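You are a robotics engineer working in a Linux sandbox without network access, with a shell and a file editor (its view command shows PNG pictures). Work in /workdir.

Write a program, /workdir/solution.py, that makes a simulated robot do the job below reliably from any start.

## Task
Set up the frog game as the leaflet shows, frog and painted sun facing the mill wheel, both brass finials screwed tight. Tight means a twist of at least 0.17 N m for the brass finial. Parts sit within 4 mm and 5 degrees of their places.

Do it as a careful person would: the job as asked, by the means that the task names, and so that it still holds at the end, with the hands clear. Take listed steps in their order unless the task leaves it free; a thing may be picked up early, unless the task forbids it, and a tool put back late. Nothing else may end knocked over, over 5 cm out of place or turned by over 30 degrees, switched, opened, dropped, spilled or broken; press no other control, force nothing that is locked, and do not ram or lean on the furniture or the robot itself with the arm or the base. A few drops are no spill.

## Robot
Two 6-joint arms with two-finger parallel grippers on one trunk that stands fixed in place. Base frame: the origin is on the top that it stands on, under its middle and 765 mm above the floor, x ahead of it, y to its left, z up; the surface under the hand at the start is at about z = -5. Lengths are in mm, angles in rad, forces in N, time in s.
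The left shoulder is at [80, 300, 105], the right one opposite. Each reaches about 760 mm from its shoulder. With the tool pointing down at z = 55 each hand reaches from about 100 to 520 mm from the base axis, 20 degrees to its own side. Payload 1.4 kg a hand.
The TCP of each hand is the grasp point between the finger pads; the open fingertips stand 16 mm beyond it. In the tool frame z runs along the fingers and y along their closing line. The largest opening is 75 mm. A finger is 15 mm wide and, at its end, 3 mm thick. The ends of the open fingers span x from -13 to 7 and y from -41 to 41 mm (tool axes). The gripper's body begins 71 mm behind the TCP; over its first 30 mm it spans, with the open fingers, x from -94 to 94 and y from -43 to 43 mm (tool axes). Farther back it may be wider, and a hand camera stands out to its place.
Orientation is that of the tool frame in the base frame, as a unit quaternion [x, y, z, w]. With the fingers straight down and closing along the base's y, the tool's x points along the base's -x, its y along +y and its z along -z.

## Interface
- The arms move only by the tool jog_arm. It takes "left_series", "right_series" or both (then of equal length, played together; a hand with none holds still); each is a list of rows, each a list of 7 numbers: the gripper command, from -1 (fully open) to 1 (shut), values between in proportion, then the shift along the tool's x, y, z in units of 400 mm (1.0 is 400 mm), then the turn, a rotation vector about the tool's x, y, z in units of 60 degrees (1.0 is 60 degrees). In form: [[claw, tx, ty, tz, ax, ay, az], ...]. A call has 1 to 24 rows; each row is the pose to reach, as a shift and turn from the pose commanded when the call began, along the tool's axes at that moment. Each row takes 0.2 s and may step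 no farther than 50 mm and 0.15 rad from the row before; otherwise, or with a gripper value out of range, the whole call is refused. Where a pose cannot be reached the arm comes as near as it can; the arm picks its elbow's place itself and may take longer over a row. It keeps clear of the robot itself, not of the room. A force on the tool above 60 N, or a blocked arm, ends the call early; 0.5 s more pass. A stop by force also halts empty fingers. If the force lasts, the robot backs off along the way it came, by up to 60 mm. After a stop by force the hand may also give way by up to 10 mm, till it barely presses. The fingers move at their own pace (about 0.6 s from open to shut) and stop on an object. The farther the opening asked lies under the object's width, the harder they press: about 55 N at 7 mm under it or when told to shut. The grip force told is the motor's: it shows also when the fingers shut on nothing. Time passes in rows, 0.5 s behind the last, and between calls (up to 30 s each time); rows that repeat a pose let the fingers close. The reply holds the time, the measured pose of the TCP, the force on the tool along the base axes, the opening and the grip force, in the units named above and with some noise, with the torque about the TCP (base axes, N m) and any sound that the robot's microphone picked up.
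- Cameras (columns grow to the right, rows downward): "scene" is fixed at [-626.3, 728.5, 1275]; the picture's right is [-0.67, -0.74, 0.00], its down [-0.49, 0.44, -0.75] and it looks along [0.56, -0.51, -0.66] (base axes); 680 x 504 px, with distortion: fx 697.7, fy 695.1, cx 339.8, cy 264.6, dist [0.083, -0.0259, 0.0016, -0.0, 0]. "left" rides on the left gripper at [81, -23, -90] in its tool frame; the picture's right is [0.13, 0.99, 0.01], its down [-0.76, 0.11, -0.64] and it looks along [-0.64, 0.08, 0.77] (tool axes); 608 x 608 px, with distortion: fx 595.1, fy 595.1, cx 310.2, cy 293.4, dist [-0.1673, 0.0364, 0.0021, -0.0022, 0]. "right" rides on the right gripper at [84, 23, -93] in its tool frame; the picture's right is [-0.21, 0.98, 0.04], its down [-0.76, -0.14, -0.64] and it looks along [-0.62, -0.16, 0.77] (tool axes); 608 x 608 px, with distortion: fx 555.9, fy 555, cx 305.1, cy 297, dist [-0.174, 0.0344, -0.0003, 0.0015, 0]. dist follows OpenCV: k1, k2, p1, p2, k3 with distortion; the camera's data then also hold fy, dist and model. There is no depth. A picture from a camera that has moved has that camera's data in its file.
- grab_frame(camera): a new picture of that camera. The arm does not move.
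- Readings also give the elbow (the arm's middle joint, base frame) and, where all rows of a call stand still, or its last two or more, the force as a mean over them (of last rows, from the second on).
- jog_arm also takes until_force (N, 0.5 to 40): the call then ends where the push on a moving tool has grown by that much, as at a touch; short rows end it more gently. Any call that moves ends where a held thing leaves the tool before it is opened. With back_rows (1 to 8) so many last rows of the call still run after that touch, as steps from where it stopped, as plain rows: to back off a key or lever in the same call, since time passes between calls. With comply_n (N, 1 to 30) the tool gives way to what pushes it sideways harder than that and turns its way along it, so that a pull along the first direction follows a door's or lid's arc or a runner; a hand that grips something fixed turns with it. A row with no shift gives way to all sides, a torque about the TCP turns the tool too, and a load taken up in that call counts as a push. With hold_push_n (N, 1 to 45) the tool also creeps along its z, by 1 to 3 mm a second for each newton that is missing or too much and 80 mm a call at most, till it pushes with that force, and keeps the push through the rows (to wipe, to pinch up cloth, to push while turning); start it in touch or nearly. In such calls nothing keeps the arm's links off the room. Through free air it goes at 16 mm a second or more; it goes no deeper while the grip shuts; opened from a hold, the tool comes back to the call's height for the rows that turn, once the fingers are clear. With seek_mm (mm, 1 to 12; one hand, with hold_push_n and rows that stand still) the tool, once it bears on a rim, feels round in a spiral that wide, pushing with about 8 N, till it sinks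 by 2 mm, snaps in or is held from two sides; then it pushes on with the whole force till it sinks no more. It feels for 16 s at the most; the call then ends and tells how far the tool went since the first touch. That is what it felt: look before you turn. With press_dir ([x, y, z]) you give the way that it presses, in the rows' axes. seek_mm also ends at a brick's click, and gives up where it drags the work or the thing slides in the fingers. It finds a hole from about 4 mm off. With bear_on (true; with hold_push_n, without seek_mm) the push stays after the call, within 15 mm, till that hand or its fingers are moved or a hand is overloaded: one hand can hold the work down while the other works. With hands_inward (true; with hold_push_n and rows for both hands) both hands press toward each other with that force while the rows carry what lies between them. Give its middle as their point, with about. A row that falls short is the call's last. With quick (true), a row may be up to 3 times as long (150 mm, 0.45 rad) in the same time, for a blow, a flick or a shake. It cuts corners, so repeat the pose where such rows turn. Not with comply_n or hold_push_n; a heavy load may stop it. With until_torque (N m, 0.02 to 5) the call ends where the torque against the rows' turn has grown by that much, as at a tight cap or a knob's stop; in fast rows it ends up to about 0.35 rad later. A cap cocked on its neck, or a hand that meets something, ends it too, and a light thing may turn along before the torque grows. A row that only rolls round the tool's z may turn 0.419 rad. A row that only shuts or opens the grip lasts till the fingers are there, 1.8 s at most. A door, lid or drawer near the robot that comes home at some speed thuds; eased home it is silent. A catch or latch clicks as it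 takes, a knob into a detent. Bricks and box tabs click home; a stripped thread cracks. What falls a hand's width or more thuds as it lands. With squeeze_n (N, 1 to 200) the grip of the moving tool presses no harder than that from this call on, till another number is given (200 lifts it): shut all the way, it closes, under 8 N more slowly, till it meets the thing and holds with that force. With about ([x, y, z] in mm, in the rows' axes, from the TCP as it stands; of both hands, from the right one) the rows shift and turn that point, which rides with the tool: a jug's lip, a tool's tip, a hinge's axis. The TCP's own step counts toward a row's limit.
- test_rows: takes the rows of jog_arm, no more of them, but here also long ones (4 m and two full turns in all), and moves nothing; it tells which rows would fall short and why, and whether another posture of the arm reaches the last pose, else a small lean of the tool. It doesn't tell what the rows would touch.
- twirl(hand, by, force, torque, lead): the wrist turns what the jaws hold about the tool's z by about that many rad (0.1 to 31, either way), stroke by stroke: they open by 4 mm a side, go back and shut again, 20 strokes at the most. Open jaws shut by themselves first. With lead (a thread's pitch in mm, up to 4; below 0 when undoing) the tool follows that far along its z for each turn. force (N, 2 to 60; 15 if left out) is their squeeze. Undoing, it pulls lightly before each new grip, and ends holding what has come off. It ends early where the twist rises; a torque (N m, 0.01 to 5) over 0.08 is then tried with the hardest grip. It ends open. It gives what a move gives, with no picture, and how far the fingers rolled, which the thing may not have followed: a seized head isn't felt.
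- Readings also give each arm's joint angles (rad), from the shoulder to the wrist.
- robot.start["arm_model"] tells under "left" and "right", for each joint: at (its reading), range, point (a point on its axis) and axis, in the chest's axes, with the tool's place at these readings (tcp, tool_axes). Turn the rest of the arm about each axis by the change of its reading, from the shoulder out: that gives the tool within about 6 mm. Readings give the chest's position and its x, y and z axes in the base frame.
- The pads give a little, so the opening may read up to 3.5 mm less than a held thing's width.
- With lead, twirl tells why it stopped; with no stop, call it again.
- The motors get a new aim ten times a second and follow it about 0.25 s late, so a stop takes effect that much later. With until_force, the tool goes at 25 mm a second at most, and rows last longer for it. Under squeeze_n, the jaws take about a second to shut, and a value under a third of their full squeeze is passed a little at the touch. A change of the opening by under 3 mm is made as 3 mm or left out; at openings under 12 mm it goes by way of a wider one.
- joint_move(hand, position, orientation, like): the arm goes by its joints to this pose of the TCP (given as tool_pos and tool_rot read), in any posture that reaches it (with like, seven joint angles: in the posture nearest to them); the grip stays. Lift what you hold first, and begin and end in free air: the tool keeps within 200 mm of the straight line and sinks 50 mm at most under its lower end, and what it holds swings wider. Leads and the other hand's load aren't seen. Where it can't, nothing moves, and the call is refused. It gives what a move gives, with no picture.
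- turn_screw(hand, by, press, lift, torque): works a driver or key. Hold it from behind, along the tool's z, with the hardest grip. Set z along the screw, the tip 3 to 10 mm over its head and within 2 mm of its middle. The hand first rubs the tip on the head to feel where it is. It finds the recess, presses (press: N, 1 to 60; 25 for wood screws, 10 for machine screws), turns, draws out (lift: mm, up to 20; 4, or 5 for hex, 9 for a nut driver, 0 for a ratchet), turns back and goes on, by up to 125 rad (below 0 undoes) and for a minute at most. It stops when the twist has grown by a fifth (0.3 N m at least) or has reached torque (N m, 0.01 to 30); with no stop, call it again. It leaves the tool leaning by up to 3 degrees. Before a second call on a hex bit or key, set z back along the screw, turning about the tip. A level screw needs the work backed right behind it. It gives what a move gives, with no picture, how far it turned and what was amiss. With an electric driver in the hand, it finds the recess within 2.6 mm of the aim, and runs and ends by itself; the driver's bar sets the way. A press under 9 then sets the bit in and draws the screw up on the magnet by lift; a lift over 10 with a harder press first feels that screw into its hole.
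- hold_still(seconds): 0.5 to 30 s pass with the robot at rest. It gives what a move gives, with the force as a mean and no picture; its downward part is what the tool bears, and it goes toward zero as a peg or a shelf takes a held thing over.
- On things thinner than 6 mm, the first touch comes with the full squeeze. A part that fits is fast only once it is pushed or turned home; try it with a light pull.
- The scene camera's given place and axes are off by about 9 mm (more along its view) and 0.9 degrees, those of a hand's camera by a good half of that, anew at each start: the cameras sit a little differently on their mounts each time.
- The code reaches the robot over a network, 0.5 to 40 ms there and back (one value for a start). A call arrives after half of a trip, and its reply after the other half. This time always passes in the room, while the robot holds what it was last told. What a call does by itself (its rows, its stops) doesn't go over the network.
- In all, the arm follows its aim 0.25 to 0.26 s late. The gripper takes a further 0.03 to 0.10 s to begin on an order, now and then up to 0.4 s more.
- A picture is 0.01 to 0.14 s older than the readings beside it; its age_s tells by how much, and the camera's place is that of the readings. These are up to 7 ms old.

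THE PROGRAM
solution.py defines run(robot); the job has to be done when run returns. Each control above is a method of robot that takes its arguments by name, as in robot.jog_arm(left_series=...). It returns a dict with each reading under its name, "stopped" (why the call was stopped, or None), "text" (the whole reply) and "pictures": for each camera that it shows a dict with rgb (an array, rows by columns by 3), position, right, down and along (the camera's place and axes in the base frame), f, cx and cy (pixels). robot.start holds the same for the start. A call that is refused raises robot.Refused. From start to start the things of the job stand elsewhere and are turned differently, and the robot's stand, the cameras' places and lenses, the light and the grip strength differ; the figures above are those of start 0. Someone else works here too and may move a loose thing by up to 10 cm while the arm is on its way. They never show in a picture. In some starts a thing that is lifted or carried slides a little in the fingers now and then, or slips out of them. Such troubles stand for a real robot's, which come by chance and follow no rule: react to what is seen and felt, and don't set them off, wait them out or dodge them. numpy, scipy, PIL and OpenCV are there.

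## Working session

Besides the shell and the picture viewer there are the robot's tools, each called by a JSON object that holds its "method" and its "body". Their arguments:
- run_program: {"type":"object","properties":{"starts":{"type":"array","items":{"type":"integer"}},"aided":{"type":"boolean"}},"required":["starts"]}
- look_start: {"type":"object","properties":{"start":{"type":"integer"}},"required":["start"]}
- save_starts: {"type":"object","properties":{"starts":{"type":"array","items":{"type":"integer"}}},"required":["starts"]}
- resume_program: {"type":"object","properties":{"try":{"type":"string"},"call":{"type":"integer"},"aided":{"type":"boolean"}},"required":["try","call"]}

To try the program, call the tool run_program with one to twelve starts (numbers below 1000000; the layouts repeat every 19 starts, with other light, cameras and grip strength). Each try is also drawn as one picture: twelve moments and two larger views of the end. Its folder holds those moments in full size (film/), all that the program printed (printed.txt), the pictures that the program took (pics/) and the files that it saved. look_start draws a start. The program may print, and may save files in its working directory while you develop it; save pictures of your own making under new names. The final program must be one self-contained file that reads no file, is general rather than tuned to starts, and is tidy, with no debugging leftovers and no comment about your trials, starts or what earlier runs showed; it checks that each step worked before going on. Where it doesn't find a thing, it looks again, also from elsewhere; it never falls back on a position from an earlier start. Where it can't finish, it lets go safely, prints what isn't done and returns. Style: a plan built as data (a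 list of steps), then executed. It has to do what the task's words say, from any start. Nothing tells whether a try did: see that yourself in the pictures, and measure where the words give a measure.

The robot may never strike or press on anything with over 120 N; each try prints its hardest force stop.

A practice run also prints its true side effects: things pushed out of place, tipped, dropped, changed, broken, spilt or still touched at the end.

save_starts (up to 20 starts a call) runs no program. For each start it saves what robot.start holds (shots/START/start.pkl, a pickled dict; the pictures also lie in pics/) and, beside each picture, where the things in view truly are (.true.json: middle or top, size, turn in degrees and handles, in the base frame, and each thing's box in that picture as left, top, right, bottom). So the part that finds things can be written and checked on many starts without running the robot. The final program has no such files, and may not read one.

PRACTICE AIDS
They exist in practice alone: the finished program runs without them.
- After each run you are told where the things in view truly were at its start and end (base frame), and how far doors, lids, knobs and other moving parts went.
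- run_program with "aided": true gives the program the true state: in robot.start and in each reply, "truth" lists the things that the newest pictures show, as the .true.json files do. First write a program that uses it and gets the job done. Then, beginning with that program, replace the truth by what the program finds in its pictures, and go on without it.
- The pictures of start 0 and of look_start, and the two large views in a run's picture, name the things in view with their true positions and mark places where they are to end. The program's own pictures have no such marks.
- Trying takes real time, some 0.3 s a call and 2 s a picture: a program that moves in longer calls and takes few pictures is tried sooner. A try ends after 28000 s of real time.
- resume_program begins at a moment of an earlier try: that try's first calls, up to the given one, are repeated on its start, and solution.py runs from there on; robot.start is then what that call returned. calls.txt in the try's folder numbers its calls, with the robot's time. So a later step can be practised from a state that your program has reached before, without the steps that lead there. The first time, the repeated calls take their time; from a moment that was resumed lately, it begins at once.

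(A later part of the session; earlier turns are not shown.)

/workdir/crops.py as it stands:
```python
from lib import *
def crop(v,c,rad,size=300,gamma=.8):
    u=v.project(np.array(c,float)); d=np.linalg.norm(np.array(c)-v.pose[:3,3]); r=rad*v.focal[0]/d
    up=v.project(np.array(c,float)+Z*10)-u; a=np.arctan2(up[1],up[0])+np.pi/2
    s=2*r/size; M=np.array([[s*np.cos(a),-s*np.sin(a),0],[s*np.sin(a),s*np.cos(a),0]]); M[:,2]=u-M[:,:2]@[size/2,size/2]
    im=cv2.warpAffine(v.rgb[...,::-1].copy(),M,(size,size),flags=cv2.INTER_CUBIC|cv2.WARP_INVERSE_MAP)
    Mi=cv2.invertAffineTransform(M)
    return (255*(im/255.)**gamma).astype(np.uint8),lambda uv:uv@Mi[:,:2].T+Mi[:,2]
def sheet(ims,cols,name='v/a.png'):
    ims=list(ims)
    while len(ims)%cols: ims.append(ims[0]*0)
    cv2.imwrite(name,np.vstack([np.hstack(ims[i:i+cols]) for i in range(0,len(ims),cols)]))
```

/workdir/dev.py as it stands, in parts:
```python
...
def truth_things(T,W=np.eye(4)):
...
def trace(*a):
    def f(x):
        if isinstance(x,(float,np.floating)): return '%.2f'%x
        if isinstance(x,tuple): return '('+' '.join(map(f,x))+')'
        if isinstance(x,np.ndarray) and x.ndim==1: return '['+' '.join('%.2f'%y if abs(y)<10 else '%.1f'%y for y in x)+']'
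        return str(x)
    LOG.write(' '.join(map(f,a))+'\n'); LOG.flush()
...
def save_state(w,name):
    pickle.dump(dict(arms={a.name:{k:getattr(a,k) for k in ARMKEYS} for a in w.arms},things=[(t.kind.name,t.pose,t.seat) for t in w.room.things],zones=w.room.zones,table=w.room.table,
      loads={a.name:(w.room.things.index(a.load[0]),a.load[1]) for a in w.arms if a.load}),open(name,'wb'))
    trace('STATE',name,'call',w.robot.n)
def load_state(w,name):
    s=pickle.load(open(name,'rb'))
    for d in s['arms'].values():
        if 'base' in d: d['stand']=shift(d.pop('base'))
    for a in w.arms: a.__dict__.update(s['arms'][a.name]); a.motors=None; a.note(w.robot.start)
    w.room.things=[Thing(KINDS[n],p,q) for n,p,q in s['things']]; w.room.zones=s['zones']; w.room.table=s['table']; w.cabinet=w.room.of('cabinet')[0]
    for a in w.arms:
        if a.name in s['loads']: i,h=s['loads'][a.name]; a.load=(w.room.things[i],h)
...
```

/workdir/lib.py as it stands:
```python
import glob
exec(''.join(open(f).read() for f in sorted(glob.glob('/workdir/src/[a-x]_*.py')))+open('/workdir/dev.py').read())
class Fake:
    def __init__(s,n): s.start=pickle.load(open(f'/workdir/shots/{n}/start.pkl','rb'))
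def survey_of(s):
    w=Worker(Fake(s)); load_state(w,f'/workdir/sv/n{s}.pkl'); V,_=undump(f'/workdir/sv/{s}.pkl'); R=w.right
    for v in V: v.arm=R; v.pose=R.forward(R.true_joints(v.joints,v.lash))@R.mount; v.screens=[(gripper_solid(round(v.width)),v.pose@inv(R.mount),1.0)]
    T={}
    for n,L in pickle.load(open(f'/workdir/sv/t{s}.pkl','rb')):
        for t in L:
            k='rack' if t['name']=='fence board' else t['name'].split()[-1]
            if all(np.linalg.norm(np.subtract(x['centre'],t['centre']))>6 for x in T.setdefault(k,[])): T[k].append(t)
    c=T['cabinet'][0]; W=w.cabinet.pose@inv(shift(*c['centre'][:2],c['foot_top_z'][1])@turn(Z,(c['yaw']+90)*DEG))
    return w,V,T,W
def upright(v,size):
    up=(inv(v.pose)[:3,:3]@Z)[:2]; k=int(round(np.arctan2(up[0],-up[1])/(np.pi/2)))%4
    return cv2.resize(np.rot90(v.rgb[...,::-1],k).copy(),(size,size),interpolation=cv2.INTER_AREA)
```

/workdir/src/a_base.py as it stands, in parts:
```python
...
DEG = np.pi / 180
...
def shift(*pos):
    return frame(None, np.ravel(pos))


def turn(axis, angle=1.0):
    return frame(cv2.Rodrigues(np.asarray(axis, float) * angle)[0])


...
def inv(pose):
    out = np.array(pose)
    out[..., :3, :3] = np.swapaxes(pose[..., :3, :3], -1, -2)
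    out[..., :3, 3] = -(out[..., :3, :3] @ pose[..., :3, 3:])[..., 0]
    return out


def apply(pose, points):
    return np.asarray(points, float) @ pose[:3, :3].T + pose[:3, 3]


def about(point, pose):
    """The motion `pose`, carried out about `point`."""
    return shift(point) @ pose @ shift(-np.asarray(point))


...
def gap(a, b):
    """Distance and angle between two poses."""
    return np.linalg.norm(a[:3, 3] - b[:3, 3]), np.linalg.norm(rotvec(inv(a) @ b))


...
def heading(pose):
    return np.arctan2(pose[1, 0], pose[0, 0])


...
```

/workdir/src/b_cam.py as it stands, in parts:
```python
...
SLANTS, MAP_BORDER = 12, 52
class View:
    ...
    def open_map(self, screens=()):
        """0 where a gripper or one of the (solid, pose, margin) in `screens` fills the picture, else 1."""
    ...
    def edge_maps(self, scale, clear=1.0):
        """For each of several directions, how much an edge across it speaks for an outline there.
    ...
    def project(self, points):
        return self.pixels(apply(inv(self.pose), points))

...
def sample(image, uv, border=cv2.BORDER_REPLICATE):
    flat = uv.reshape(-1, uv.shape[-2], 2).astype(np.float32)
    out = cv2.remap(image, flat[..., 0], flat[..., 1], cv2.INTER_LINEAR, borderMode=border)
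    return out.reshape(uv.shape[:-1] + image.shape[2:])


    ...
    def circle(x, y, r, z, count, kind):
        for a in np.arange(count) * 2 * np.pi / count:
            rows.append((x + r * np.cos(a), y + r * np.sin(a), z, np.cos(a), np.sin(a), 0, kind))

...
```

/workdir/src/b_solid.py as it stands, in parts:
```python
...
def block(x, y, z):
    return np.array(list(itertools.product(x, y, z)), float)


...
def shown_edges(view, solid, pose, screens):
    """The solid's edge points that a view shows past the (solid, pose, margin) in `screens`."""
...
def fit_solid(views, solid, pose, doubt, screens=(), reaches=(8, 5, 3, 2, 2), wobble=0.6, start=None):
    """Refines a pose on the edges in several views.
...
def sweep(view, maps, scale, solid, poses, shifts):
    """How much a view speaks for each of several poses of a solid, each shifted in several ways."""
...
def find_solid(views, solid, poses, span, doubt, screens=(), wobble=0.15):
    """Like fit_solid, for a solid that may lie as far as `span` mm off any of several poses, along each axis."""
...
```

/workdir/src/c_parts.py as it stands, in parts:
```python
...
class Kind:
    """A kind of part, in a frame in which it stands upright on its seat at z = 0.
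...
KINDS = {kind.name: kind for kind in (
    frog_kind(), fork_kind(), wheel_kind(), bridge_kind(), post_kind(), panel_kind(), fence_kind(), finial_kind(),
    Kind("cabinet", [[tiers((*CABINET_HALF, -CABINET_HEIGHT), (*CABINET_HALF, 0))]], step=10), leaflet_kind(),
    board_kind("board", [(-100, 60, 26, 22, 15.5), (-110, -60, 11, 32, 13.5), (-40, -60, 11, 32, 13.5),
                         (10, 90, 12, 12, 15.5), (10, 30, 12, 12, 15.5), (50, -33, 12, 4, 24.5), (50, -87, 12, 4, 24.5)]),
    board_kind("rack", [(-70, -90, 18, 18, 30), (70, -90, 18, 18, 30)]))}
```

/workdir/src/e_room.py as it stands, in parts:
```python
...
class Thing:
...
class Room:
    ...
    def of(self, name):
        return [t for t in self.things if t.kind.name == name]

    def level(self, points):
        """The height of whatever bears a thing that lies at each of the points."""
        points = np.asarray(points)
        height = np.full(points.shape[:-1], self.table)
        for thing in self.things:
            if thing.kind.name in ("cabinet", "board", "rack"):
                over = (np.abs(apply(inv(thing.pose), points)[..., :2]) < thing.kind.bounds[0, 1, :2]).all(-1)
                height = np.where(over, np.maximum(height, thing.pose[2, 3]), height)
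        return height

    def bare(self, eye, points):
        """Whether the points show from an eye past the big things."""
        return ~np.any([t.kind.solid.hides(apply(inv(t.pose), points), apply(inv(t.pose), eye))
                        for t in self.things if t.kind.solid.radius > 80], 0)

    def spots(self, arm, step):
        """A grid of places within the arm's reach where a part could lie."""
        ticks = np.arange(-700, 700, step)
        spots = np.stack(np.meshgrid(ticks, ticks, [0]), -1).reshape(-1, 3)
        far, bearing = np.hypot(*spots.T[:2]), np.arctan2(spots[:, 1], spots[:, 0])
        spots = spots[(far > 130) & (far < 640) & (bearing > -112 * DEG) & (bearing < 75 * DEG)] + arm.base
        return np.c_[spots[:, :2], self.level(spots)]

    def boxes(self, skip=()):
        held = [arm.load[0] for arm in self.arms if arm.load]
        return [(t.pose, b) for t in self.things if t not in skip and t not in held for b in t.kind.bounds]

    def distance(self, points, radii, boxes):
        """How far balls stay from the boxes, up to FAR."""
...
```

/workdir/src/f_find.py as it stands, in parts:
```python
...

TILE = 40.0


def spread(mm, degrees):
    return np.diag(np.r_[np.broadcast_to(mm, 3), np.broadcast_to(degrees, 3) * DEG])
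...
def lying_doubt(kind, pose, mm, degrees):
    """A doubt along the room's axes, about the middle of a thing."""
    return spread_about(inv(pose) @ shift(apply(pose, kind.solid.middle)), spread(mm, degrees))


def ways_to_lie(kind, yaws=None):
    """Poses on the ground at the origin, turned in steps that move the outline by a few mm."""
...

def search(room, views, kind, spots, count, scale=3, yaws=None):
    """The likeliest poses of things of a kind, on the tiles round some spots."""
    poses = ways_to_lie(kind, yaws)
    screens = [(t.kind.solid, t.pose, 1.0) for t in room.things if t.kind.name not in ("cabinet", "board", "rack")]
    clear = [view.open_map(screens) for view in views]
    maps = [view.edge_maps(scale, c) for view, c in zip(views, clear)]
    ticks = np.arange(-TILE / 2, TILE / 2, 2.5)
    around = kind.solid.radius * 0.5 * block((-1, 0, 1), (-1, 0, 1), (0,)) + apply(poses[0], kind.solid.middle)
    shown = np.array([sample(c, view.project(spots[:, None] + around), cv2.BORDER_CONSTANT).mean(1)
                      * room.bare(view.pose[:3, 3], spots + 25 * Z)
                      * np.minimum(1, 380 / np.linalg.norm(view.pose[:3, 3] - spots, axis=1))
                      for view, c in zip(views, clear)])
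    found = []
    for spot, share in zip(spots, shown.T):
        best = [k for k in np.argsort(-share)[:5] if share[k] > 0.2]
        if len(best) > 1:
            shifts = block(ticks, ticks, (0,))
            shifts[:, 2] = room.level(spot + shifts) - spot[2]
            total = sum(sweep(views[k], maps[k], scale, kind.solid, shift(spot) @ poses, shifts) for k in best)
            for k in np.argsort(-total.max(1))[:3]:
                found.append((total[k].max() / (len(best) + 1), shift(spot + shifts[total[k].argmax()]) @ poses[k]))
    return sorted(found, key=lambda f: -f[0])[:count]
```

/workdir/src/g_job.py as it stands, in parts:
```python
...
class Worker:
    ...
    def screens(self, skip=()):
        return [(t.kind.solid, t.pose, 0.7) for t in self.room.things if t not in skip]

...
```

```bash
cd /workdir && python3 - <<'E'
p='src/f_find.py'; s=open(p).read()
i=s.index('def search(')
s=s[:i]+'''def overlap(one, other):
    """How deep two things would lie in each other."""
    return -min(b.kind.solid.distance(apply(inv(b.pose) @ a.pose, np.vstack([a.kind.solid.points, a.kind.solid.middle]))).min()
                for a, b in ((one, other), (other, one)))


class Finder:
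    """Finds things by their outlines in a set of views."""

    SCALE = 3

    def __init__(self, room, views):
        self.room, self.views = room, views
        self.clear = [view.open_map() for view in views]
        self.maps = [view.edge_maps(self.SCALE, clear) for view, clear in zip(views, self.clear)]
        for thing in room.things:
            self.strike_out(thing)

    def strike_out(self, thing):
        """Takes the edges that a known thing accounts for out of the maps."""
        solid = thing.kind.solid
        for view, maps in zip(self.views, self.maps):
            mask = np.zeros(maps.shape[1:], np.uint8)
            for u, v in np.rint(shown_edges(view, solid, thing.pose, ())[1] / self.SCALE + MAP_BORDER).astype(int):
                cv2.circle(mask, (u, v), 2, 1, -1)
            if thing.kind.name not in BEARERS:
                covered = view.open_map([(solid, thing.pose, 0.0)])[::self.SCALE, ::self.SCALE] < 0.5
                mask |= np.pad(covered, MAP_BORDER)
            maps[:, mask > 0] = maps[:, mask > 0].clip(None, 0)

    def shares(self, spots, radius):
        """For each view and spot, how well the ground round the spot shows."""
        around = radius * 0.5 * block((-1, 0, 1), (-1, 0, 1), (0,)) + 15 * Z
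        return np.array([sample(clear, view.project(spots[:, None] + around), cv2.BORDER_CONSTANT).mean(1)
                         * self.room.bare(view.pose[:3, 3], spots + 25 * Z)
                         * np.minimum(1, (300 + 2 * radius) / np.linalg.norm(view.pose[:3, 3] - spots, axis=1))
                         for view, clear in zip(self.views, self.clear)])

    def busy(self, spots, count):
        """The spots where most views show edges that nothing accounts for."""
        shares = self.shares(spots, 30.0)
        edges = [sample(cv2.GaussianBlur(maps.max(0).clip(0), (0, 0), 8),
                        view.project(spots[None] + 15 * Z) / self.SCALE + MAP_BORDER)[0]
                 for view, maps in zip(self.views, self.maps)]
        return spots[np.argsort(-(shares * np.sqrt(edges)).sum(0) / (shares.sum(0) + 0.7))[:count]]

    def search(self, kind, spots, poses, count):
        """The likeliest of the poses, each tried all over the tiles round some spots."""
        ticks, found = np.arange(-TILE / 2, TILE / 2, 2.5), []
        for spot, share in zip(spots, self.shares(spots, kind.solid.radius).T):
            best = [k for k in np.argsort(-share)[:5] if share[k] > 0.2]
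            if len(best) > 1:
                shifts = block(ticks, ticks, (0,))
                shifts[:, 2] = self.room.level(spot + shifts) - spot[2] if kind.name in PARTS else 0
                total = sum(sweep(self.views[k], self.maps[k], self.SCALE, kind.solid, shift(spot) @ poses, shifts)
                            for k in best)
                found += [(total[k].max() / (len(best) + 1), shift(spot + shifts[total[k].argmax()]) @ poses[k])
                          for k in np.argsort(-total.max(1))[:3]]
        chosen = []
        for _, pose in sorted(found, key=lambda f: -f[0]):
            if len(chosen) < count and not any(far < 10 and angle < 0.3 for far, angle in (gap(pose, p) for p in chosen)):
                chosen.append(pose)
        return chosen

    def refine(self, kind, pose, mm, degrees):
        middle = apply(pose, kind.solid.middle)
        share = self.shares(middle[None] - 15 * Z, kind.solid.radius)[:, 0]
        views = [self.views[k] for k in np.argsort(-share)[:7] if share[k] > 0.15]
        return fit_solid(views, kind.solid, pose, lying_doubt(kind, pose, mm, degrees), self.room.screens(middle),
                         (12, 8, 5, 3, 2, 2), 0.9)
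'''
s=s.replace("TILE = 40.0\n","TILE = 40.0\nBEARERS = (\"cabinet\", \"board\", \"rack\")\nPARTS = {\"panel\": 1, \"fence\": 2, \"post\": 2, \"wheel\": 1, \"frog\": 1, \"bridge\": 2, \"finial\": 2, \"fork\": 2}\n")
open(p,'w').write(s)
p='src/e_room.py'; s=open(p).read()
s=s.replace('''    def level(self, points):''','''    def screens(self, point, skip=()):
        """The things that may hide something at a point."""
        return [(t.kind.solid, t.pose, 0.7) for t in self.things
                if t not in skip and np.linalg.norm(t.middle - point) < 60 + 2.5 * t.kind.solid.radius]

    def level(self, points):''').replace('in ("cabinet", "board", "rack")','in BEARERS')
open(p,'w').write(s)
E
cat > t16.py <<'E'
from mfit import *
for s in map(int,sys.argv[1:]):
    w,V,T,W=survey_of(s); room=w.room; R=w.right; h=heading(w.cabinet.pose); t0=time.time(); F=Finder(room,V); out=[s,time.time()-t0]
    for name in ('board','rack'):
        K=KINDS[name]; t0=time.time(); sp=room.spots(R,TILE); sp[:,2]=room.table
        for t in room.things: sp=sp[(np.abs(apply(inv(t.pose),sp)[:,:2])>t.kind.bounds[0,1,:2]+[130,95]).any(1)]
        C=F.search(K,sp,ways_to_lie(K,(h-.35,h+.35)),5); t1=time.time(); c=apply(W,T[name][0]['centre'])
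        fits=sorted((F.refine(K,P,(6,6,1.5),(.2,.2,2)) for P in C),key=lambda f:-f.weight)
        out+=[name,t1-t0,time.time()-t1,*[(f.weight,np.linalg.norm((apply(f.pose,K.solid.middle)-c)[:2])) for f in fits[:3]]]
        room.things.append(Thing(K,fits[0].pose)); F.strike_out(room.things[-1])
    trace(*out); w.robot.n=0; save_state(w,f'sv/b{s}.pkl')
E
cat > par.sh <<'E'
export OMP_NUM_THREADS=1 OPENBLAS_NUM_THREADS=1; (python3 $1 0 1 2 3 4 5 6 7 8 9 >/tmp/o1 2>&1 & python3 $1 10 11 12 13 14 15 16 17 18 >/tmp/o2 2>&1; wait); cat /tmp/o1 /tmp/o2 | grep -v STATE
E
time sh par.sh t16.py
```

```text
0 1.86 board 1.13 0.55 (0.73 1.94) (0.70 2.47) (0.38 25.21) rack 0.64 0.42 (0.53 3.97) (0.47 1022.89) (0.45 1011.37)
1 1.93 board 1.01 0.60 (0.75 2.02) (0.36 25.29) (0.34 31.44) rack 0.61 0.41 (0.58 2.39) (0.58 2.38) (0.32 111.23)
2 1.32 board 0.93 0.64 (0.76 4.23) (0.76 4.23) (0.46 15.76) rack 0.61 0.46 (0.59 2.92) (0.34 63.24) (0.33 1091.39)
3 1.36 board 0.92 0.64 (0.79 1.60) (0.54 4.17) (0.34 68.73) rack 0.59 0.45 (0.59 3.86) (0.33 112.94) (0.32 107.12)
4 1.39 board 0.93 0.57 (0.76 1.54) (0.75 1.51) (0.38 49.74) rack 0.53 0.43 (0.59 1.81) (0.56 2.03) (0.43 2.85)
5 1.27 board 0.91 0.64 (0.80 1.12) (0.77 1.15) (0.41 579.75) rack 0.58 0.50 (0.58 2.26) (0.43 1023.76) (0.43 1021.76)
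6 1.40 board 1.02 0.64 (0.80 1.55) (0.68 2.01) (0.35 47.20) rack 0.62 0.49 (0.61 1.79) (0.45 34.67) (0.31 89.07)
7 1.37 board 1.04 0.64 (0.70 2.10) (0.47 6.50) (0.40 582.82) rack 0.65 0.48 (0.60 3.50) (0.44 1056.83) (0.43 1035.46)
8 1.38 board 1.12 0.68 (0.71 3.17) (0.39 49.07) (0.38 16.99) rack 0.72 0.44 (0.61 0.58) (0.33 120.76) (0.31 78.49)
9 1.37 board 1.02 0.68 (0.80 1.54) (0.80 1.83) (0.37 595.20) rack 0.61 0.47 (0.58 2.37) (0.47 4.02) (0.30 79.37)
10 1.83 board 1.12 0.56 (0.80 0.77) (0.80 0.99) (0.43 48.80) rack 0.64 0.45 (0.57 0.69) (0.48 1040.61) (0.47 1054.30)
11 1.93 board 0.87 0.59 (0.78 2.54) (0.75 2.42) (0.37 68.53) rack 0.52 0.50 (0.56 3.46) (0.44 1019.05) (0.41 1040.59)
12 1.29 board 0.85 0.57 (0.74 1.92) (0.59 1.15) (0.39 16.19) rack 0.50 0.46 (0.52 1.84) (0.21 226.46) (0.20 231.95)
13 1.24 board 0.86 0.59 (0.77 2.90) (0.40 15.64) (0.40 583.01) rack 0.54 0.45 (0.63 2.02) (0.50 34.11) (0.33 81.88)
14 1.27 board 0.85 0.66 (0.77 1.75) (0.38 49.65) (0.30 180.00) rack 0.53 0.49 (0.43 642.73) (0.39 629.92) (0.38 105.20)
15 1.31 board 0.95 0.58 (0.76 3.97) (0.39 47.41) (0.38 19.46) rack 0.59 0.43 (0.58 3.56) (0.39 39.65) (0.35 80.08)
16 1.31 board 0.92 0.59 (0.76 3.16) (0.45 19.08) (0.44 48.23) rack 0.57 0.45 (0.50 0.32) (0.45 1088.08) (0.44 1063.93)
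17 1.34 board 1.05 0.63 (0.75 2.64) (0.75 2.73) (0.39 45.76) rack 0.61 0.46 (0.53 3.99) (0.39 291.42) (0.37 35.76)
18 1.32 board 0.94 0.66 (0.80 2.26) (0.75 2.18) (0.74 2.49) rack 0.62 0.45 (0.63 0.89) (0.38 137.02) (0.38 1059.79)
real	0m43.973s
user	1m18.406s
sys	0m2.731s
```

```bash
cd /workdir && cat > t26.py <<'E'
from lib import *
for s in range(19):
    T={}
    for n,L in pickle.load(open(f'/workdir/sv/t{s}.pkl','rb')):
        for t in L:
            k='rack' if t['name']=='fence board' else t['name'].split()[-1]
            if all(np.linalg.norm(np.subtract(x['centre'],t['centre']))>6 for x in T.setdefault(k,[])): T[k].append(t)
    c=T['rack'][0]; B=shift(*c['centre'][:2],c['foot_top_z'][0]+8)@turn(Z,(c['yaw']+90)*DEG)
    c=T['cabinet'][0]; C=shift(*c['centre'][:2],c['foot_top_z'][0])@turn(Z,(c['yaw']+90)*DEG)
    f=lambda P:'%d,%d,%d@%d'%(*P[:3,3].round(),round(heading(P)/DEG))
    print(s,' '.join(t.kind.name[:2]+' '+f(inv(B)@t.pose) for t in truth_things(T) if t.kind.name in('post','fence','panel')),[t['tilt'] for k in('panel','fence') for t in T[k]],'rack',f(inv(C)@B),'leaf',[apply(inv(C),t['centre']).round() for t in T.get('leaflet',[])],[(k,apply(inv(C),T[k][0]['centre']).round()) for k in T if k not in KINDS and k not in('capper','bottle','bell','lever')])
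E
python3 t26.py | sed 's/array//g; s/\., */,/g'
```

```text
0 po -70,-89,30@177 po 70,-90,30@180 pa 10,84,4@5 fe -51,30,14@0 fe -51,-30,14@0 [2, 0, 0] rack -130,284,8@2 leaf [([ 226,-199,133.])] [('roll', ([224,298,31.]))]
1 po -70,-90,30@180 po 70,-90,30@180 pa -1,90,6@0 fe -52,30,14@0 fe -52,-30,14@0 [0, 0, 0] rack -140,286,8@6 leaf [([ 256,-184,132.])] []
2 po -71,-89,30@180 po 69,-90,30@94 pa 1,90,6@180 fe -52,30,14@0 fe -52,-30,14@0 [0, 0, 0] rack -83,280,8@0 leaf [] []
3 po -70,-90,30@-85 po 70,-91,30@180 pa 0,89,8@180 fe -51,29,16@0 fe -51,-30,16@0 [0, 0, 0] rack -97,308,8@10 leaf [([ 226,-198,133.])] [('roll', ([251,301,32.]))]
4 po -69,-91,30@0 po 71,-90,30@180 pa -1,90,8@0 fe -52,30,16@0 fe -51,-30,16@0 [0, 0, 0] rack -129,297,8@8 leaf [([ 224,-201,133.])] [('roll', ([255,259,31.]))]
5 po -69,-91,31@-180 po 71,-89,30@5 pa -1,90,8@0 fe -52,30,16@0 fe -52,-30,16@0 [0, 0, 0] rack -112,298,8@-1 leaf [([ 225,-199,133.])] [('roll', ([229,273,32.]))]
6 po -70,-90,30@180 po 69,-91,30@85 pa 1,89,6@0 fe -52,29,14@0 fe -52,-30,14@0 [0, 0, 0] rack -121,283,8@4 leaf [([ 226,-199,132.])] []
7 po -70,-90,30@-180 po 71,-89,30@88 pa -1,91,8@0 fe -52,30,16@0 fe -51,-29,16@0 [0, 0, 0] rack -96,299,8@2 leaf [([ 227,-198,133.])] [('roll', ([228,290,32.]))]
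8 po -70,-91,30@85 po 70,-90,30@87 pa -1,89,6@180 fe -53,30,14@0 fe -52,-30,14@0 [0, 0, 0] rack -90,311,8@8 leaf [([ 224,-201,132.])] [('roll', ([240,247,31.]))]
9 po -69,-90,30@180 po 71,-89,30@180 pa 0,90,6@0 fe -51,30,14@0 fe -51,-31,14@1 [0, 0, 0] rack -85,314,8@-1 leaf [([ 227,-198,132.])] []
10 po -69,-90,30@0 po 71,-90,30@-85 pa -1,90,8@-180 fe -52,30,16@0 fe -52,-30,16@0 [0, 0, 0] rack -80,289,8@3 leaf [([ 225,-202,133.])] [('roll', ([235,253,31.])), ('basket', ([227,303,28.]))]
11 po -70,-89,30@96 po 70,-90,30@176 pa 10,82,4@-6 fe -52,30,16@0 fe -52,-30,16@0 [2, 0, 0] rack -97,288,8@4 leaf [([ 237,-199,133.])] [('roll', ([247,294,32.]))]
12 po -70,-89,30@180 po 69,-90,30@-179 pa 1,90,8@180 fe -52,30,16@0 fe -52,-30,16@0 [0, 0, 0] rack -108,291,8@1 leaf [([ 224,-201,133.])] [('roll', ([242,278,32.]))]
13 po -71,-90,30@4 po 69,-91,30@86 pa 0,90,6@0 fe -52,30,14@0 fe -52,-30,14@0 [0, 0, 0] rack -106,298,8@8 leaf [([ 222,-209,132.])] []
14 po -71,-90,30@-95 po 69,-91,30@-94 pa 0,90,6@-180 fe -52,30,14@0 fe -52,-30,14@0 [0, 0, 0] rack -82,281,8@0 leaf [([ 224,-201,132.])] [('roll', ([241,218,31.]))]
15 po -70,-90,30@180 po 69,-91,30@180 pa 0,89,6@0 fe -52,29,14@0 fe -52,-30,14@0 [0, 0, 0] rack -106,320,8@0 leaf [([ 223,-202,132.])] [('roll', ([221,222,31.]))]
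16 po -70,-90,31@86 po 70,-91,30@5 pa 1,90,8@0 fe -52,29,16@0 fe -52,-30,16@0 [0, 0, 0] rack -54,293,8@5 leaf [([ 233,-227,133.])] []
17 po -71,-90,30@90 po 69,-91,30@-180 pa 0,90,6@-180 fe -52,31,14@0 fe -52,-30,14@0 [0, 0, 0] rack -81,324,8@-9 leaf [([ 232,-197,132.])] []
18 po -70,-90,30@0 po 70,-89,30@180 pa 0,90,6@0 fe -52,30,14@0 fe -52,-30,14@0 [0, 0, 0] rack -99,308,8@0 leaf [([ 223,-200,132.])] [('roll', ([242,306,31.]))]
```

```bash
cd /workdir && python3 - <<'E'
p='src/c_parts.py'; s=open(p).read()
s+='''RACK_PLACES = [("post", shift(-70, -90, 30)), ("post", shift(70, -90, 30)), ("fence", shift(-51.5, -30, 15)),
               ("fence", shift(-51.5, 30, 15)), ("panel", shift(0, 90, 7))]
LADEN_RACK = Kind("rack", [KINDS["rack"].solid.pieces] + [[apply(place, piece) for piece in KINDS[name].solid.pieces]
                                                          for name, place in RACK_PLACES], step=8)
'''
open(p,'w').write(s)
E
cat > t16.py <<'E'
from mfit import *
for s in map(int,sys.argv[1:]):
    w,V,T,W=survey_of(s); room=w.room; R=w.right; h=heading(w.cabinet.pose); t0=time.time(); F=Finder(room,V); out=[s]
    def err(K,P): return int(min([np.linalg.norm(apply(P,K.solid.middle)-apply(W,t['centre'])) for t in T.get(K.name,[])]+[999]))
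    def add(K,P): room.things.append(Thing(KINDS[K.name],P)); F.strike_out(room.things[-1])
    for K in (KINDS['board'],LADEN_RACK):
        sp=room.spots(R,TILE); sp[:,2]=room.table
        for t in room.things: sp=sp[(np.abs(apply(inv(t.pose),sp)[:,:2])>t.kind.bounds[0,1,:2]+[130,95]).any(1)]
        fits=sorted((F.refine(K,P,(6,6,1.5),(.2,.2,2)) for P in F.search(K,sp,ways_to_lie(K,(h-.35,h+.35)),4)),key=lambda f:-f.weight)
        if K is LADEN_RACK: out+=[K.name,*[(f.weight,err(KINDS['rack'],f.pose)) for f in fits[:3]]]
        add(K,fits[0].pose)
    rack=room.things[-1]
    for name,place in RACK_PLACES: room.things.append(Thing(KINDS[name],rack.pose@place))
    for t in room.things[-5:]:
        K=t.kind; room.things.remove(t); share=F.shares(t.middle[None]-15*Z,60)[:,0]; vs=[V[k] for k in np.argsort(-share)[:6]]
        f=find_solid(vs,K.solid,[t.pose@about(K.solid.middle,turn(Z,a*DEG)) for a in(-6,-3,0,3,6)],14,lying_doubt(K,t.pose,3,2),room.screens(t.middle),.9)
        add(K,f.pose); out+=[K.name[:2],(f.weight,err(K,f.pose))]
    K=KINDS['leaflet']; sp=apply(w.cabinet.pose,block((170,210,250),(-240,-200,-160),(-62,)))
    fits=sorted((F.refine(K,P,(6,6,1.5),(.2,1,2)) for P in F.search(K,sp,ways_to_lie(K,(h-.2,h+.2)),4)),key=lambda f:-f.weight)
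    out+=['leaf',*[(f.weight,int(f.shown),(apply(f.pose,K.solid.middle)-apply(W,T['leaflet'][0]['centre']) if 'leaflet' in T else 0),(heading(f.pose)-h)/DEG) for f in fits[:1]]]
    if fits: add(K,fits[0].pose)
    trace(*out,time.time()-t0); w.robot.n=0; save_state(w,f'sv/b{s}.pkl')
E
time sh par.sh t16.py
```

```text
0 rack (0.69 3) (0.28 12) (0.26 999) po (0.82 2) po (0.87 2) fe (0.84 2) fe (0.78 2) pa (0.72 4) leaf (0.92 1695 [-22.4 -1.59 1.48] -0.12) 10.80
1 rack (0.76 2) (0.75 2) (0.25 59) po (0.78 1) po (0.84 1) fe (0.83 2) fe (0.76 2) pa (0.79 2) leaf (0.84 1977 [-21.8 -1.79 2.60] 7.76) 9.52
2 rack (0.75 2) (0.75 2) (0.29 111) po (0.82 2) po (0.85 1) fe (0.85 2) fe (0.82 3) pa (0.79 4) leaf (0.93 2376 0 -0.39) 9.48
3 rack (0.79 3) (0.31 4) (0.20 999) po (0.90 2) po (0.88 2) fe (0.88 2) fe (0.89 3) pa (0.89 3) leaf (0.90 1362 [-22.4 0.43 1.03] -0.27) 9.63
4 rack (0.84 2) (0.84 2) (0.33 141) po (0.88 2) po (0.86 1) fe (0.89 1) fe (0.78 3) pa (0.87 2) leaf (0.86 2550 [-19.5 2.57 2.25] -0.12) 9.58
5 rack (0.73 1) (0.37 2) (0.36 8) po (0.84 1) po (0.84 1) fe (0.83 1) fe (0.79 1) pa (0.74 1) leaf (0.89 2280 [-20.8 0.39 1.75] -0.25) 9.11
6 rack (0.76 1) (0.39 11) (0.32 137) po (0.85 2) po (0.86 2) fe (0.85 1) fe (0.88 2) pa (0.80 2) leaf (0.93 2168 [-22.7 -1.26 2.61] -0.23) 9.63
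7 rack (0.77 3) (0.31 5) (0.30 999) po (0.85 2) po (0.86 2) fe (0.81 1) fe (0.65 4) pa (0.82 2) leaf (0.82 2098 [-15.6 -5.26 -4.82] -0.52) 9.37
8 rack (0.70 0) (0.63 3) (0.20 32) po (0.72 1) po (0.91 1) fe (0.83 1) fe (0.79 0) pa (0.80 2) leaf (0.82 2522 [-19.2 0.28 2.42] 0.64) 10.00
9 rack (0.82 2) (0.38 143) (0.27 124) po (0.89 1) po (0.90 1) fe (0.85 2) fe (0.79 2) pa (0.84 2) leaf (0.83 2178 [-23.0 0.08 3.01] -0.28) 9.19
10 rack (0.77 1) (0.37 12) (0.27 21) po (0.86 1) po (0.87 1) fe (0.85 1) fe (0.79 3) pa (0.80 1) leaf (0.91 1868 [-20.7 2.94 1.83] -0.08) 10.92
11 rack (0.60 3) (0.28 19) (0.26 999) po (0.84 3) po (0.83 1) fe (0.82 2) fe (0.72 4) pa (0.81 4) leaf (0.88 2411 [-19.8 -0.02 1.99] 0.44) 9.61
12 rack (0.80 2) (0.79 2) (0.34 6) po (0.77 0) po (0.86 0) fe (0.84 1) fe (0.84 1) pa (0.83 2) leaf (0.88 2308 [-21.1 -0.56 1.94] -0.33) 8.70
13 rack (0.76 2) (0.32 22) (0.32 6) po (0.84 1) po (0.85 0) fe (0.87 1) fe (0.83 2) pa (0.85 2) leaf (0.88 2775 [-19.5 2.64 4.35] -0.15) 9.48
14 rack (0.58 4) (0.54 2) (0.43 6) po (0.86 2) po (0.90 1) fe (0.87 2) fe (0.76 3) pa (0.87 2) leaf (0.92 1752 [-17.9 8.45 0.34] -0.93) 9.48
15 rack (0.80 4) (0.33 5) (0.30 31) po (0.86 3) po (0.91 2) fe (0.86 3) fe (0.88 3) pa (0.81 5) leaf (0.92 932 [-19.6 -3.41 3.68] 0.44) 9.68
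16 rack (0.72 2) (0.33 18) (0.31 15) po (0.86 2) po (0.86 2) fe (0.86 1) fe (0.71 4) pa (0.76 3) leaf (0.80 2743 [-17.1 -7.86 -0.20] -0.32) 9.93
17 rack (0.72 3) (0.31 14) (0.23 57) po (0.78 3) po (0.79 2) fe (0.80 3) fe (0.75 2) pa (0.69 3) leaf (0.90 2424 [-23.4 -0.25 3.50] -1.04) 9.54
18 rack (0.83 1) (0.42 4) (0.32 5) po (0.83 1) po (0.87 0) fe (0.83 1) fe (0.83 1) pa (0.77 2) leaf (0.89 1739 [-19.2 -6.35 2.91] 0.44) 9.34
real	1m37.932s
user	2m58.142s
sys	0m3.407s
```

```bash
cd /workdir && cat > t27.py <<'E'
from mfit import *
for s in map(int,sys.argv[1:]):
    w,V,T,W=survey_of(s); load_state(w,f'sv/b{s}.pkl'); room=w.room; R=w.right; t0=time.time(); F=Finder(room,V); out=[s]
    def err(K,P): return int(min([np.linalg.norm(apply(P,K.solid.middle)-apply(W,t['centre'])) for t in T.get(K.name,[])]+[999]))
    def add(K,P): room.things.append(Thing(KINDS[K.name],P)); F.strike_out(room.things[-1])
    sp=F.busy(room.spots(R,TILE),999)
    out+=['rank',max(int(np.abs(sp-apply(W,t['centre']))[:,:2].max(1).argmin()) for k in('wheel','frog','bridge','finial','fork') for t in T[k]),len(sp)]
    sp=sp[:150]
    for name in ('wheel','frog','bridge','finial','fork'):
        K=KINDS[name]; t1=time.time()
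        fits=sorted((F.refine(K,P,(3,3,3),(6,6,6)) for P in F.search(K,sp,ways_to_lie(K),5+3*PARTS[name])),key=lambda f:-f.weight); keep=[]
        for f in fits:
            if all(overlap(Thing(K,f.pose),Thing(K,g.pose))<2 for g in keep): keep.append(f)
        out+=['|',name,int(time.time()-t1),*['%.2f/%d'%(f.weight,err(K,f.pose)) for f in keep[:PARTS[name]+1]]]
        for f in keep[:PARTS[name]]: add(K,f.pose)
    trace(*out); w.robot.n=0; save_state(w,f'sv/d{s}.pkl')
E
time sh par.sh t27.py
```

```text
0 rank 123 404 | wheel 1 0.71/2 0.44/616 | frog 10 0.47/611 | bridge 2 0.80/3 0.53/6 0.49/675 | finial 1 0.72/1 0.68/3 0.50/482 | fork 2 0.74/2 0.74/2 0.49/486
1 rank 101 404 | wheel 1 0.68/2 0.47/720 | frog 8 0.49/2 0.42/622 | bridge 1 0.73/3 0.69/2 0.45/561 | finial 1 0.72/2 0.62/2 0.28/334 | fork 2 0.59/542 0.53/469 0.46/473
2 rank 103 404 | wheel 1 0.66/4 0.48/518 | frog 7 0.57/4 0.44/525 | bridge 2 0.78/7 0.75/6 0.51/659 | finial 1 0.69/4 0.64/5 0.27/337 | fork 2 0.55/463 0.51/498 0.38/431
3 rank 68 404 | wheel 1 0.71/2 0.55/667 | frog 7 0.47/627 0.44/579 | bridge 2 0.82/3 0.78/2 0.47/611 | finial 1 0.69/3 0.64/3 0.28/202 | fork 1 0.56/540 0.55/526
4 rank 106 404 | wheel 1 0.72/1 0.56/670 | frog 7 0.57/4 0.47/623 | bridge 2 0.82/3 0.74/2 0.53/726 | finial 1 0.72/2 0.68/3 0.47/604 | fork 1 0.61/587 0.55/583 0.46/548
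5 rank 105 404 | wheel 1 0.67/1 0.45/561 | frog 7 0.58/2 0.43/525 | bridge 2 0.77/2 0.76/1 0.48/692 | finial 1 0.69/1 0.62/1 0.30/112 | fork 1 0.69/1 0.54/513 0.52/485
6 rank 117 404 | wheel 1 0.73/2 0.48/745 | frog 8 0.44/540 0.42/492 | bridge 1 0.76/2 0.52/575 0.45/624 | finial 1 0.65/2 0.64/3 0.43/242 | fork 1 0.72/2 0.57/541 0.53/566
7 rank 136 404 | wheel 1 0.67/2 0.33/468 | frog 7 0.58/3 0.33/214 | bridge 1 0.76/1 0.38/6 0.36/384 | finial 1 0.66/1 0.65/0 0.31/617 | fork 1 0.72/1 0.41/477 0.40/466
8 rank 103 404 | wheel 1 0.65/3 0.46/580 | frog 8 0.55/4 0.51/634 | bridge 2 0.78/4 0.78/4 0.77/3 | finial 1 0.71/1 0.66/3 0.31/282 | fork 1 0.75/5 0.74/4 0.53/521
9 rank 129 404 | wheel 1 0.68/2 0.50/615 | frog 7 0.48/2 0.48/532 | bridge 1 0.80/0 0.80/1 0.72/1 | finial 1 0.73/0 0.69/0 0.31/249 | fork 1 0.75/1 0.70/1 0.52/526
10 rank 107 404 | wheel 1 0.70/0 0.54/643 | frog 10 0.56/1 0.47/572 | bridge 2 0.80/2 0.77/1 0.52/672 | finial 1 0.68/1 0.68/1 0.38/283 | fork 2 0.58/589 0.52/525 0.52/540
11 rank 103 404 | wheel 1 0.68/4 0.45/648 | frog 7 0.58/2 0.45/645 | bridge 2 0.76/4 0.75/2 0.53/557 | finial 1 0.66/2 0.59/7 0.47/457 | fork 2 0.69/4 0.53/516 0.41/311
12 rank 67 404 | wheel 1 0.69/2 0.44/550 | frog 6 0.57/1 0.41/713 | bridge 1 0.79/3 0.75/2 0.49/656 | finial 1 0.70/3 0.64/3 0.35/314 | fork 1 0.55/532 0.52/583 0.51/538
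13 rank 143 404 | wheel 1 0.73/4 0.49/686 | frog 8 0.61/3 0.46/615 | bridge 2 0.83/5 0.74/3 0.49/623 | finial 1 0.68/3 0.65/3 0.48/460 | fork 2 0.80/2 0.60/526 0.56/587
14 rank 101 404 | wheel 1 0.69/3 0.48/641 | frog 7 0.47/720 0.42/682 | bridge 2 0.76/3 0.47/4 0.42/673 | finial 1 0.68/3 0.65/3 0.42/344 | fork 2 0.56/521 0.52/456 0.51/503
15 rank 69 404 | wheel 1 0.72/3 0.50/716 | frog 8 0.59/3 0.42/640 | bridge 2 0.83/2 0.77/5 0.46/415 | finial 1 0.76/4 0.72/2 0.31/171 | fork 2 0.53/491 0.53/581 0.51/461
16 rank 120 404 | wheel 1 0.70/2 0.47/545 | frog 7 0.61/2 0.47/570 | bridge 1 0.68/6 0.49/511 0.47/529 | finial 1 0.67/2 0.63/2 0.34/198 | fork 1 0.80/2 0.77/2 0.45/352
17 rank 73 404 | wheel 1 0.60/3 0.48/631 | frog 7 0.52/1 0.42/580 | bridge 2 0.74/3 0.68/1 0.47/473 | finial 1 0.61/3 0.59/2 0.25/214 | fork 2 0.52/574 0.50/491 0.41/526
18 rank 84 404 | wheel 1 0.71/3 0.48/709 | frog 7 0.62/2 0.47/619 | bridge 1 0.80/3 0.77/2 0.49/631 | finial 1 0.70/2 0.67/2 0.30/202 | fork 1 0.72/2 0.55/519 0.44/377
real	3m33.827s
user	6m34.535s
sys	0m7.249s
```

```bash
cd /workdir && python3 - <<'E'
p='src/e_room.py'; s=open(p).read()
a=s.index('    def spots(self'); b=s.index('    def boxes(')
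s=s[:a]+'''    def spots(self, arm, step):
        """A grid of places round the cabinet, within the arm's reach, where a part could lie."""
        spots = apply(self.of("cabinet")[0].pose, block(np.arange(-420, 240, step), np.arange(-540, 500, step), [0]))
        far = np.linalg.norm(spots[:, :2] - arm.base[:2], axis=1)
        spots = spots[(far > 110) & (far < 660) & (spots[:, 0] > -60)]
        return np.c_[spots[:, :2], self.level(spots)]

'''+s[b:]
open(p,'w').write(s)
E
sed -i 's/sp=sp\[:150\]/sp=sp[:110]/' t27.py; time sh par.sh t27.py
```

```text
0 rank 80 393 | wheel 1 0.71/2 0.44/624 | frog 8 0.44/596 0.43/644 | bridge 1 0.81/5 0.80/3 0.40/767 | finial 1 0.72/2 0.67/3 0.29/173 | fork 1 0.73/2 0.57/549 0.50/650
1 rank 45 391 | wheel 1 0.68/2 0.48/719 | frog 7 0.49/2 0.43/536 | bridge 1 0.74/3 0.69/2 0.43/701 | finial 1 0.72/2 0.62/2 0.26/337 | fork 1 0.56/534 0.52/507 0.50/493
2 rank 50 374 | wheel 1 0.66/4 0.46/518 | frog 6 0.57/4 0.45/492 | bridge 1 0.75/6 0.60/5 0.52/665 | finial 1 0.69/4 0.63/5 0.27/310 | fork 1 0.58/469 0.52/457
3 rank 49 392 | wheel 1 0.71/2 0.50/691 | frog 5 0.45/592 | bridge 1 0.82/3 0.79/2 0.47/593 | finial 1 0.69/3 0.64/3 0.31/311 | fork 1 0.67/3 0.54/538 0.54/526
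4 rank 140 395 | wheel 1 0.72/1 0.56/665 | frog 5 0.47/627 0.38/545 | bridge 1 0.82/3 0.72/2 0.50/562 | finial 1 0.71/2 0.67/3 0.41/303 | fork 1 0.56/542 0.52/543 0.51/493
5 rank 38 390 | wheel 1 0.68/1 0.48/596 | frog 6 0.58/2 0.45/729 | bridge 1 0.77/2 0.76/1 0.51/690 | finial 1 0.70/1 0.63/1 0.30/263 | fork 1 0.63/2 0.54/483 0.54/515
6 rank 62 395 | wheel 1 0.73/2 0.48/745 | frog 5 0.55/1 0.45/535 | bridge 1 0.76/2 0.50/721 0.49/576 | finial 1 0.65/2 0.64/3 0.33/259 | fork 1 0.60/567 0.48/533 0.44/578
7 rank 58 381 | wheel 1 0.67/2 0.44/662 | frog 6 0.54/2 0.44/698 | bridge 1 0.76/1 0.74/3 0.34/836 | finial 1 0.65/1 0.65/0 0.33/763 | fork 1 0.68/1 0.66/3 0.53/513
8 rank 32 383 | wheel 1 0.66/3 0.47/604 | frog 6 0.57/4 0.51/634 | bridge 1 0.78/4 0.75/3 0.48/542 | finial 1 0.71/1 0.66/3 0.29/219 | fork 1 0.71/4 0.61/488 0.49/468
9 rank 64 387 | wheel 1 0.68/2 0.46/584 | frog 6 0.51/4 0.43/546 | bridge 1 0.80/0 0.80/1 0.72/1 | finial 1 0.70/0 0.70/0 0.27/309 | fork 1 0.70/1 0.56/563 0.53/505
10 rank 115 396 | wheel 1 0.70/0 0.51/672 | frog 8 0.47/606 0.46/550 | bridge 1 0.80/2 0.77/1 0.53/674 | finial 1 0.68/1 0.66/1 0.32/231 | fork 1 0.59/517 0.51/493 0.49/557
11 rank 89 394 | wheel 1 0.67/4 0.49/631 | frog 5 0.57/2 0.43/671 | bridge 1 0.78/4 0.76/2 0.50/554 | finial 1 0.66/2 0.59/6 0.46/456 | fork 1 0.69/4 0.66/2 0.52/515
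12 rank 42 395 | wheel 1 0.69/2 0.50/609 | frog 5 0.57/1 0.41/730 | bridge 1 0.78/3 0.75/2 0.49/651 | finial 1 0.70/3 0.64/3 0.36/314 | fork 1 0.55/601 0.50/552
13 rank 71 393 | wheel 1 0.73/4 0.45/702 | frog 6 0.45/596 0.43/636 | bridge 1 0.83/5 0.75/3 0.49/789 | finial 1 0.68/3 0.67/4 0.26/244 | fork 1 0.58/598 0.55/469 0.50/511
14 rank 46 385 | wheel 1 0.60/3 0.47/648 | frog 5 0.48/721 0.43/673 | bridge 1 0.76/3 0.76/3 0.57/6 | finial 1 0.69/3 0.65/3 0.42/344 | fork 1 0.55/493 0.53/451 0.53/493
15 rank 44 392 | wheel 1 0.72/3 0.49/710 | frog 6 0.59/3 0.45/587 | bridge 1 0.83/2 0.77/5 0.47/415 | finial 1 0.75/4 0.71/2 0.31/104 | fork 1 0.54/472 0.52/567 0.45/459
16 rank 58 382 | wheel 1 0.70/2 0.52/561 | frog 5 0.52/3 0.47/564 | bridge 1 0.68/7 0.48/540 0.39/727 | finial 1 0.70/2 0.63/2 0.33/201 | fork 1 0.55/532 0.48/658 0.46/722
17 rank 78 394 | wheel 1 0.60/3 0.48/637 | frog 5 0.51/1 0.43/578 | bridge 1 0.74/3 0.67/0 0.46/539 | finial 1 0.61/3 0.59/2 0.27/282 | fork 1 0.52/515 0.47/522
18 rank 56 384 | wheel 1 0.71/3 0.52/775 | frog 6 0.46/613 0.40/672 | bridge 1 0.80/3 0.77/2 0.43/246 | finial 1 0.71/2 0.67/2 0.30/202 | fork 1 0.76/2 0.74/2 0.51/161
real	3m7.388s
user	5m39.840s
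sys	0m8.152s
```

```bash
cd /workdir && python3 - <<'E'
p='t27.py'; s=open(p).read()
s=s.replace("sp=F.busy(room.spots(R,TILE),999)","sp=room.spots(R,TILE); sp=F.busy(sp[(np.abs(apply(inv(room.of('board')[0].pose),sp)[:,:2])<(300,260)).all(1)],999)")
open(p,'w').write(s)
E
time sh par.sh t27.py
```

```text
0 rank 33 180 | wheel 1 0.71/2 0.34/286 | frog 8 0.56/3 0.22/347 | bridge 2 0.81/5 0.80/3 0.21/312 | finial 1 0.72/2 0.67/3 0.29/173 | fork 1 0.74/2 0.73/2 0.33/83
1 rank 22 173 | wheel 1 0.68/2 0.38/202 | frog 6 0.49/2 0.20/123 | bridge 1 0.74/3 0.69/2 0.17/323 | finial 1 0.72/2 0.62/2 0.33/200 | fork 1 0.70/1 0.68/2 0.44/123
2 rank 26 174 | wheel 1 0.66/4 0.38/106 | frog 6 0.57/4 0.22/357 | bridge 1 0.75/6 0.60/5 0.30/19 | finial 1 0.69/4 0.63/5 0.29/224 | fork 1 0.72/4 0.68/5 0.54/86
3 rank 21 178 | wheel 1 0.71/2 0.34/300 | frog 5 0.53/1 0.25/422 | bridge 1 0.82/3 0.79/2 0.35/10 | finial 1 0.69/3 0.64/3 0.27/205 | fork 1 0.76/2 0.67/3 0.33/130
4 rank 58 179 | wheel 1 0.72/1 0.35/298 | frog 5 0.57/4 0.26/48 | bridge 1 0.82/3 0.72/2 0.39/10 | finial 1 0.71/2 0.67/3 0.32/249 | fork 1 0.79/2 0.79/2 0.50/96
5 rank 14 179 | wheel 1 0.68/1 0.37/188 | frog 6 0.58/2 0.26/50 | bridge 1 0.77/2 0.76/1 0.34/16 | finial 1 0.70/1 0.63/1 0.41/71 | fork 1 0.66/1 0.63/2 0.57/111
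6 rank 28 179 | wheel 1 0.73/2 0.37/321 | frog 5 0.55/1 | bridge 1 0.76/2 0.36/117 0.32/11 | finial 1 0.65/2 0.64/3 0.25/190 | fork 1 0.73/1 0.39/75 0.35/192
7 rank 27 180 | wheel 1 0.67/2 0.25/179 | frog 7 0.54/2 0.27/125 | bridge 1 0.76/1 0.74/3 0.24/302 | finial 1 0.65/1 0.65/0 0.30/248 | fork 1 0.68/1 0.66/3 0.33/117
8 rank 18 180 | wheel 1 0.66/3 0.37/197 | frog 7 0.57/4 0.22/257 | bridge 1 0.78/4 0.75/3 0.26/287 | finial 1 0.71/1 0.66/3 0.29/219 | fork 1 0.74/5 0.71/4 0.51/177
9 rank 31 178 | wheel 1 0.68/2 0.35/389 | frog 7 0.51/4 0.32/158 | bridge 1 0.80/0 0.80/1 0.72/1 | finial 1 0.70/0 0.70/0 0.26/141 | fork 1 0.72/2 0.70/1 0.50/284
10 rank 48 179 | wheel 1 0.70/0 0.28/267 | frog 7 0.52/1 0.42/172 | bridge 2 0.80/2 0.77/1 0.23/348 | finial 1 0.68/1 0.66/1 0.32/231 | fork 1 0.80/0 0.78/1 0.36/119
11 rank 42 179 | wheel 1 0.67/4 0.39/117 | frog 5 0.57/2 0.28/152 | bridge 1 0.78/4 0.76/2 0.38/152 | finial 1 0.66/2 0.59/6 0.29/131 | fork 1 0.69/4 0.66/2 0.55/112
12 rank 17 179 | wheel 1 0.69/2 0.34/344 | frog 5 0.57/1 0.21/244 | bridge 1 0.78/3 0.75/2 0.31/125 | finial 1 0.70/3 0.64/3 0.39/168 | fork 1 0.74/3 0.72/2 0.38/182
13 rank 33 179 | wheel 1 0.73/4 0.36/319 | frog 6 0.59/3 0.22/233 | bridge 1 0.83/5 0.75/3 0.38/285 | finial 1 0.68/3 0.67/4 0.29/172 | fork 1 0.79/2 0.75/3 0.66/299
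14 rank 15 172 | wheel 1 0.60/3 0.32/302 | frog 5 0.57/1 0.19/151 | bridge 1 0.76/3 0.76/3 0.57/6 | finial 1 0.69/3 0.65/3 0.41/198 | fork 1 0.75/1 0.44/95 0.34/132
15 rank 18 177 | wheel 1 0.72/3 0.41/201 | frog 6 0.59/3 0.15/263 | bridge 1 0.83/2 0.77/5 0.20/146 | finial 1 0.75/4 0.71/2 0.31/104 | fork 1 0.80/3 0.80/3 0.49/116
16 rank 22 179 | wheel 1 0.70/2 0.36/330 | frog 5 0.52/3 0.28/181 | bridge 1 0.68/7 0.40/14 0.22/162 | finial 1 0.70/2 0.63/2 0.33/201 | fork 1 0.80/2 0.77/2 0.39/177
17 rank 34 183 | wheel 1 0.60/3 0.36/300 | frog 5 0.51/1 0.20/147 | bridge 1 0.74/3 0.67/0 0.51/4 | finial 1 0.61/3 0.59/2 0.25/155 | fork 1 0.71/2 0.65/1 0.39/90
18 rank 28 169 | wheel 1 0.71/3 0.45/184 | frog 5 0.62/2 0.24/223 | bridge 1 0.80/3 0.77/2 0.25/144 | finial 1 0.71/2 0.67/2 0.32/137 | fork 1 0.76/2 0.74/2 0.29/111
real	3m6.269s
user	5m29.062s
sys	0m10.061s
```

```bash
cd /workdir && cat > t28.py <<'E'
from mfit import *
ims=[]
for a in sys.argv[1:]:
    s,name=a.split(':'); w,V,T,W=survey_of(int(s)); load_state(w,f'sv/d{s}.pkl'); room=w.room; F=Finder.__new__(Finder); F.room=room; F.views=V; F.clear=[v.open_map() for v in V]
    c=max((apply(W,t['centre']) for t in T[name]),key=lambda c:min(np.linalg.norm(c-t.middle) for t in room.of(name)))
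    sh=F.shares(c[None]-15*Z,30)[:,0]; print(a,np.sort(sh)[::-1][:7])
    ims+=[crop(V[k],c,55,200)[0] for k in np.argsort(-sh)[:6]]
sheet(ims,6)
E
python3 t28.py 6:bridge 6:fork 14:fork 16:bridge
```

```text
6:bridge [0. 0. 0. 0. 0. 0. 0.]
6:fork [1.   1.   1.   0.71 0.55 0.31 0.24]
14:fork [1.   0.89 0.87 0.76 0.67 0.5  0.33]
16:bridge [1.   1.   0.98 0.78 0.64 0.43 0.  ]
```

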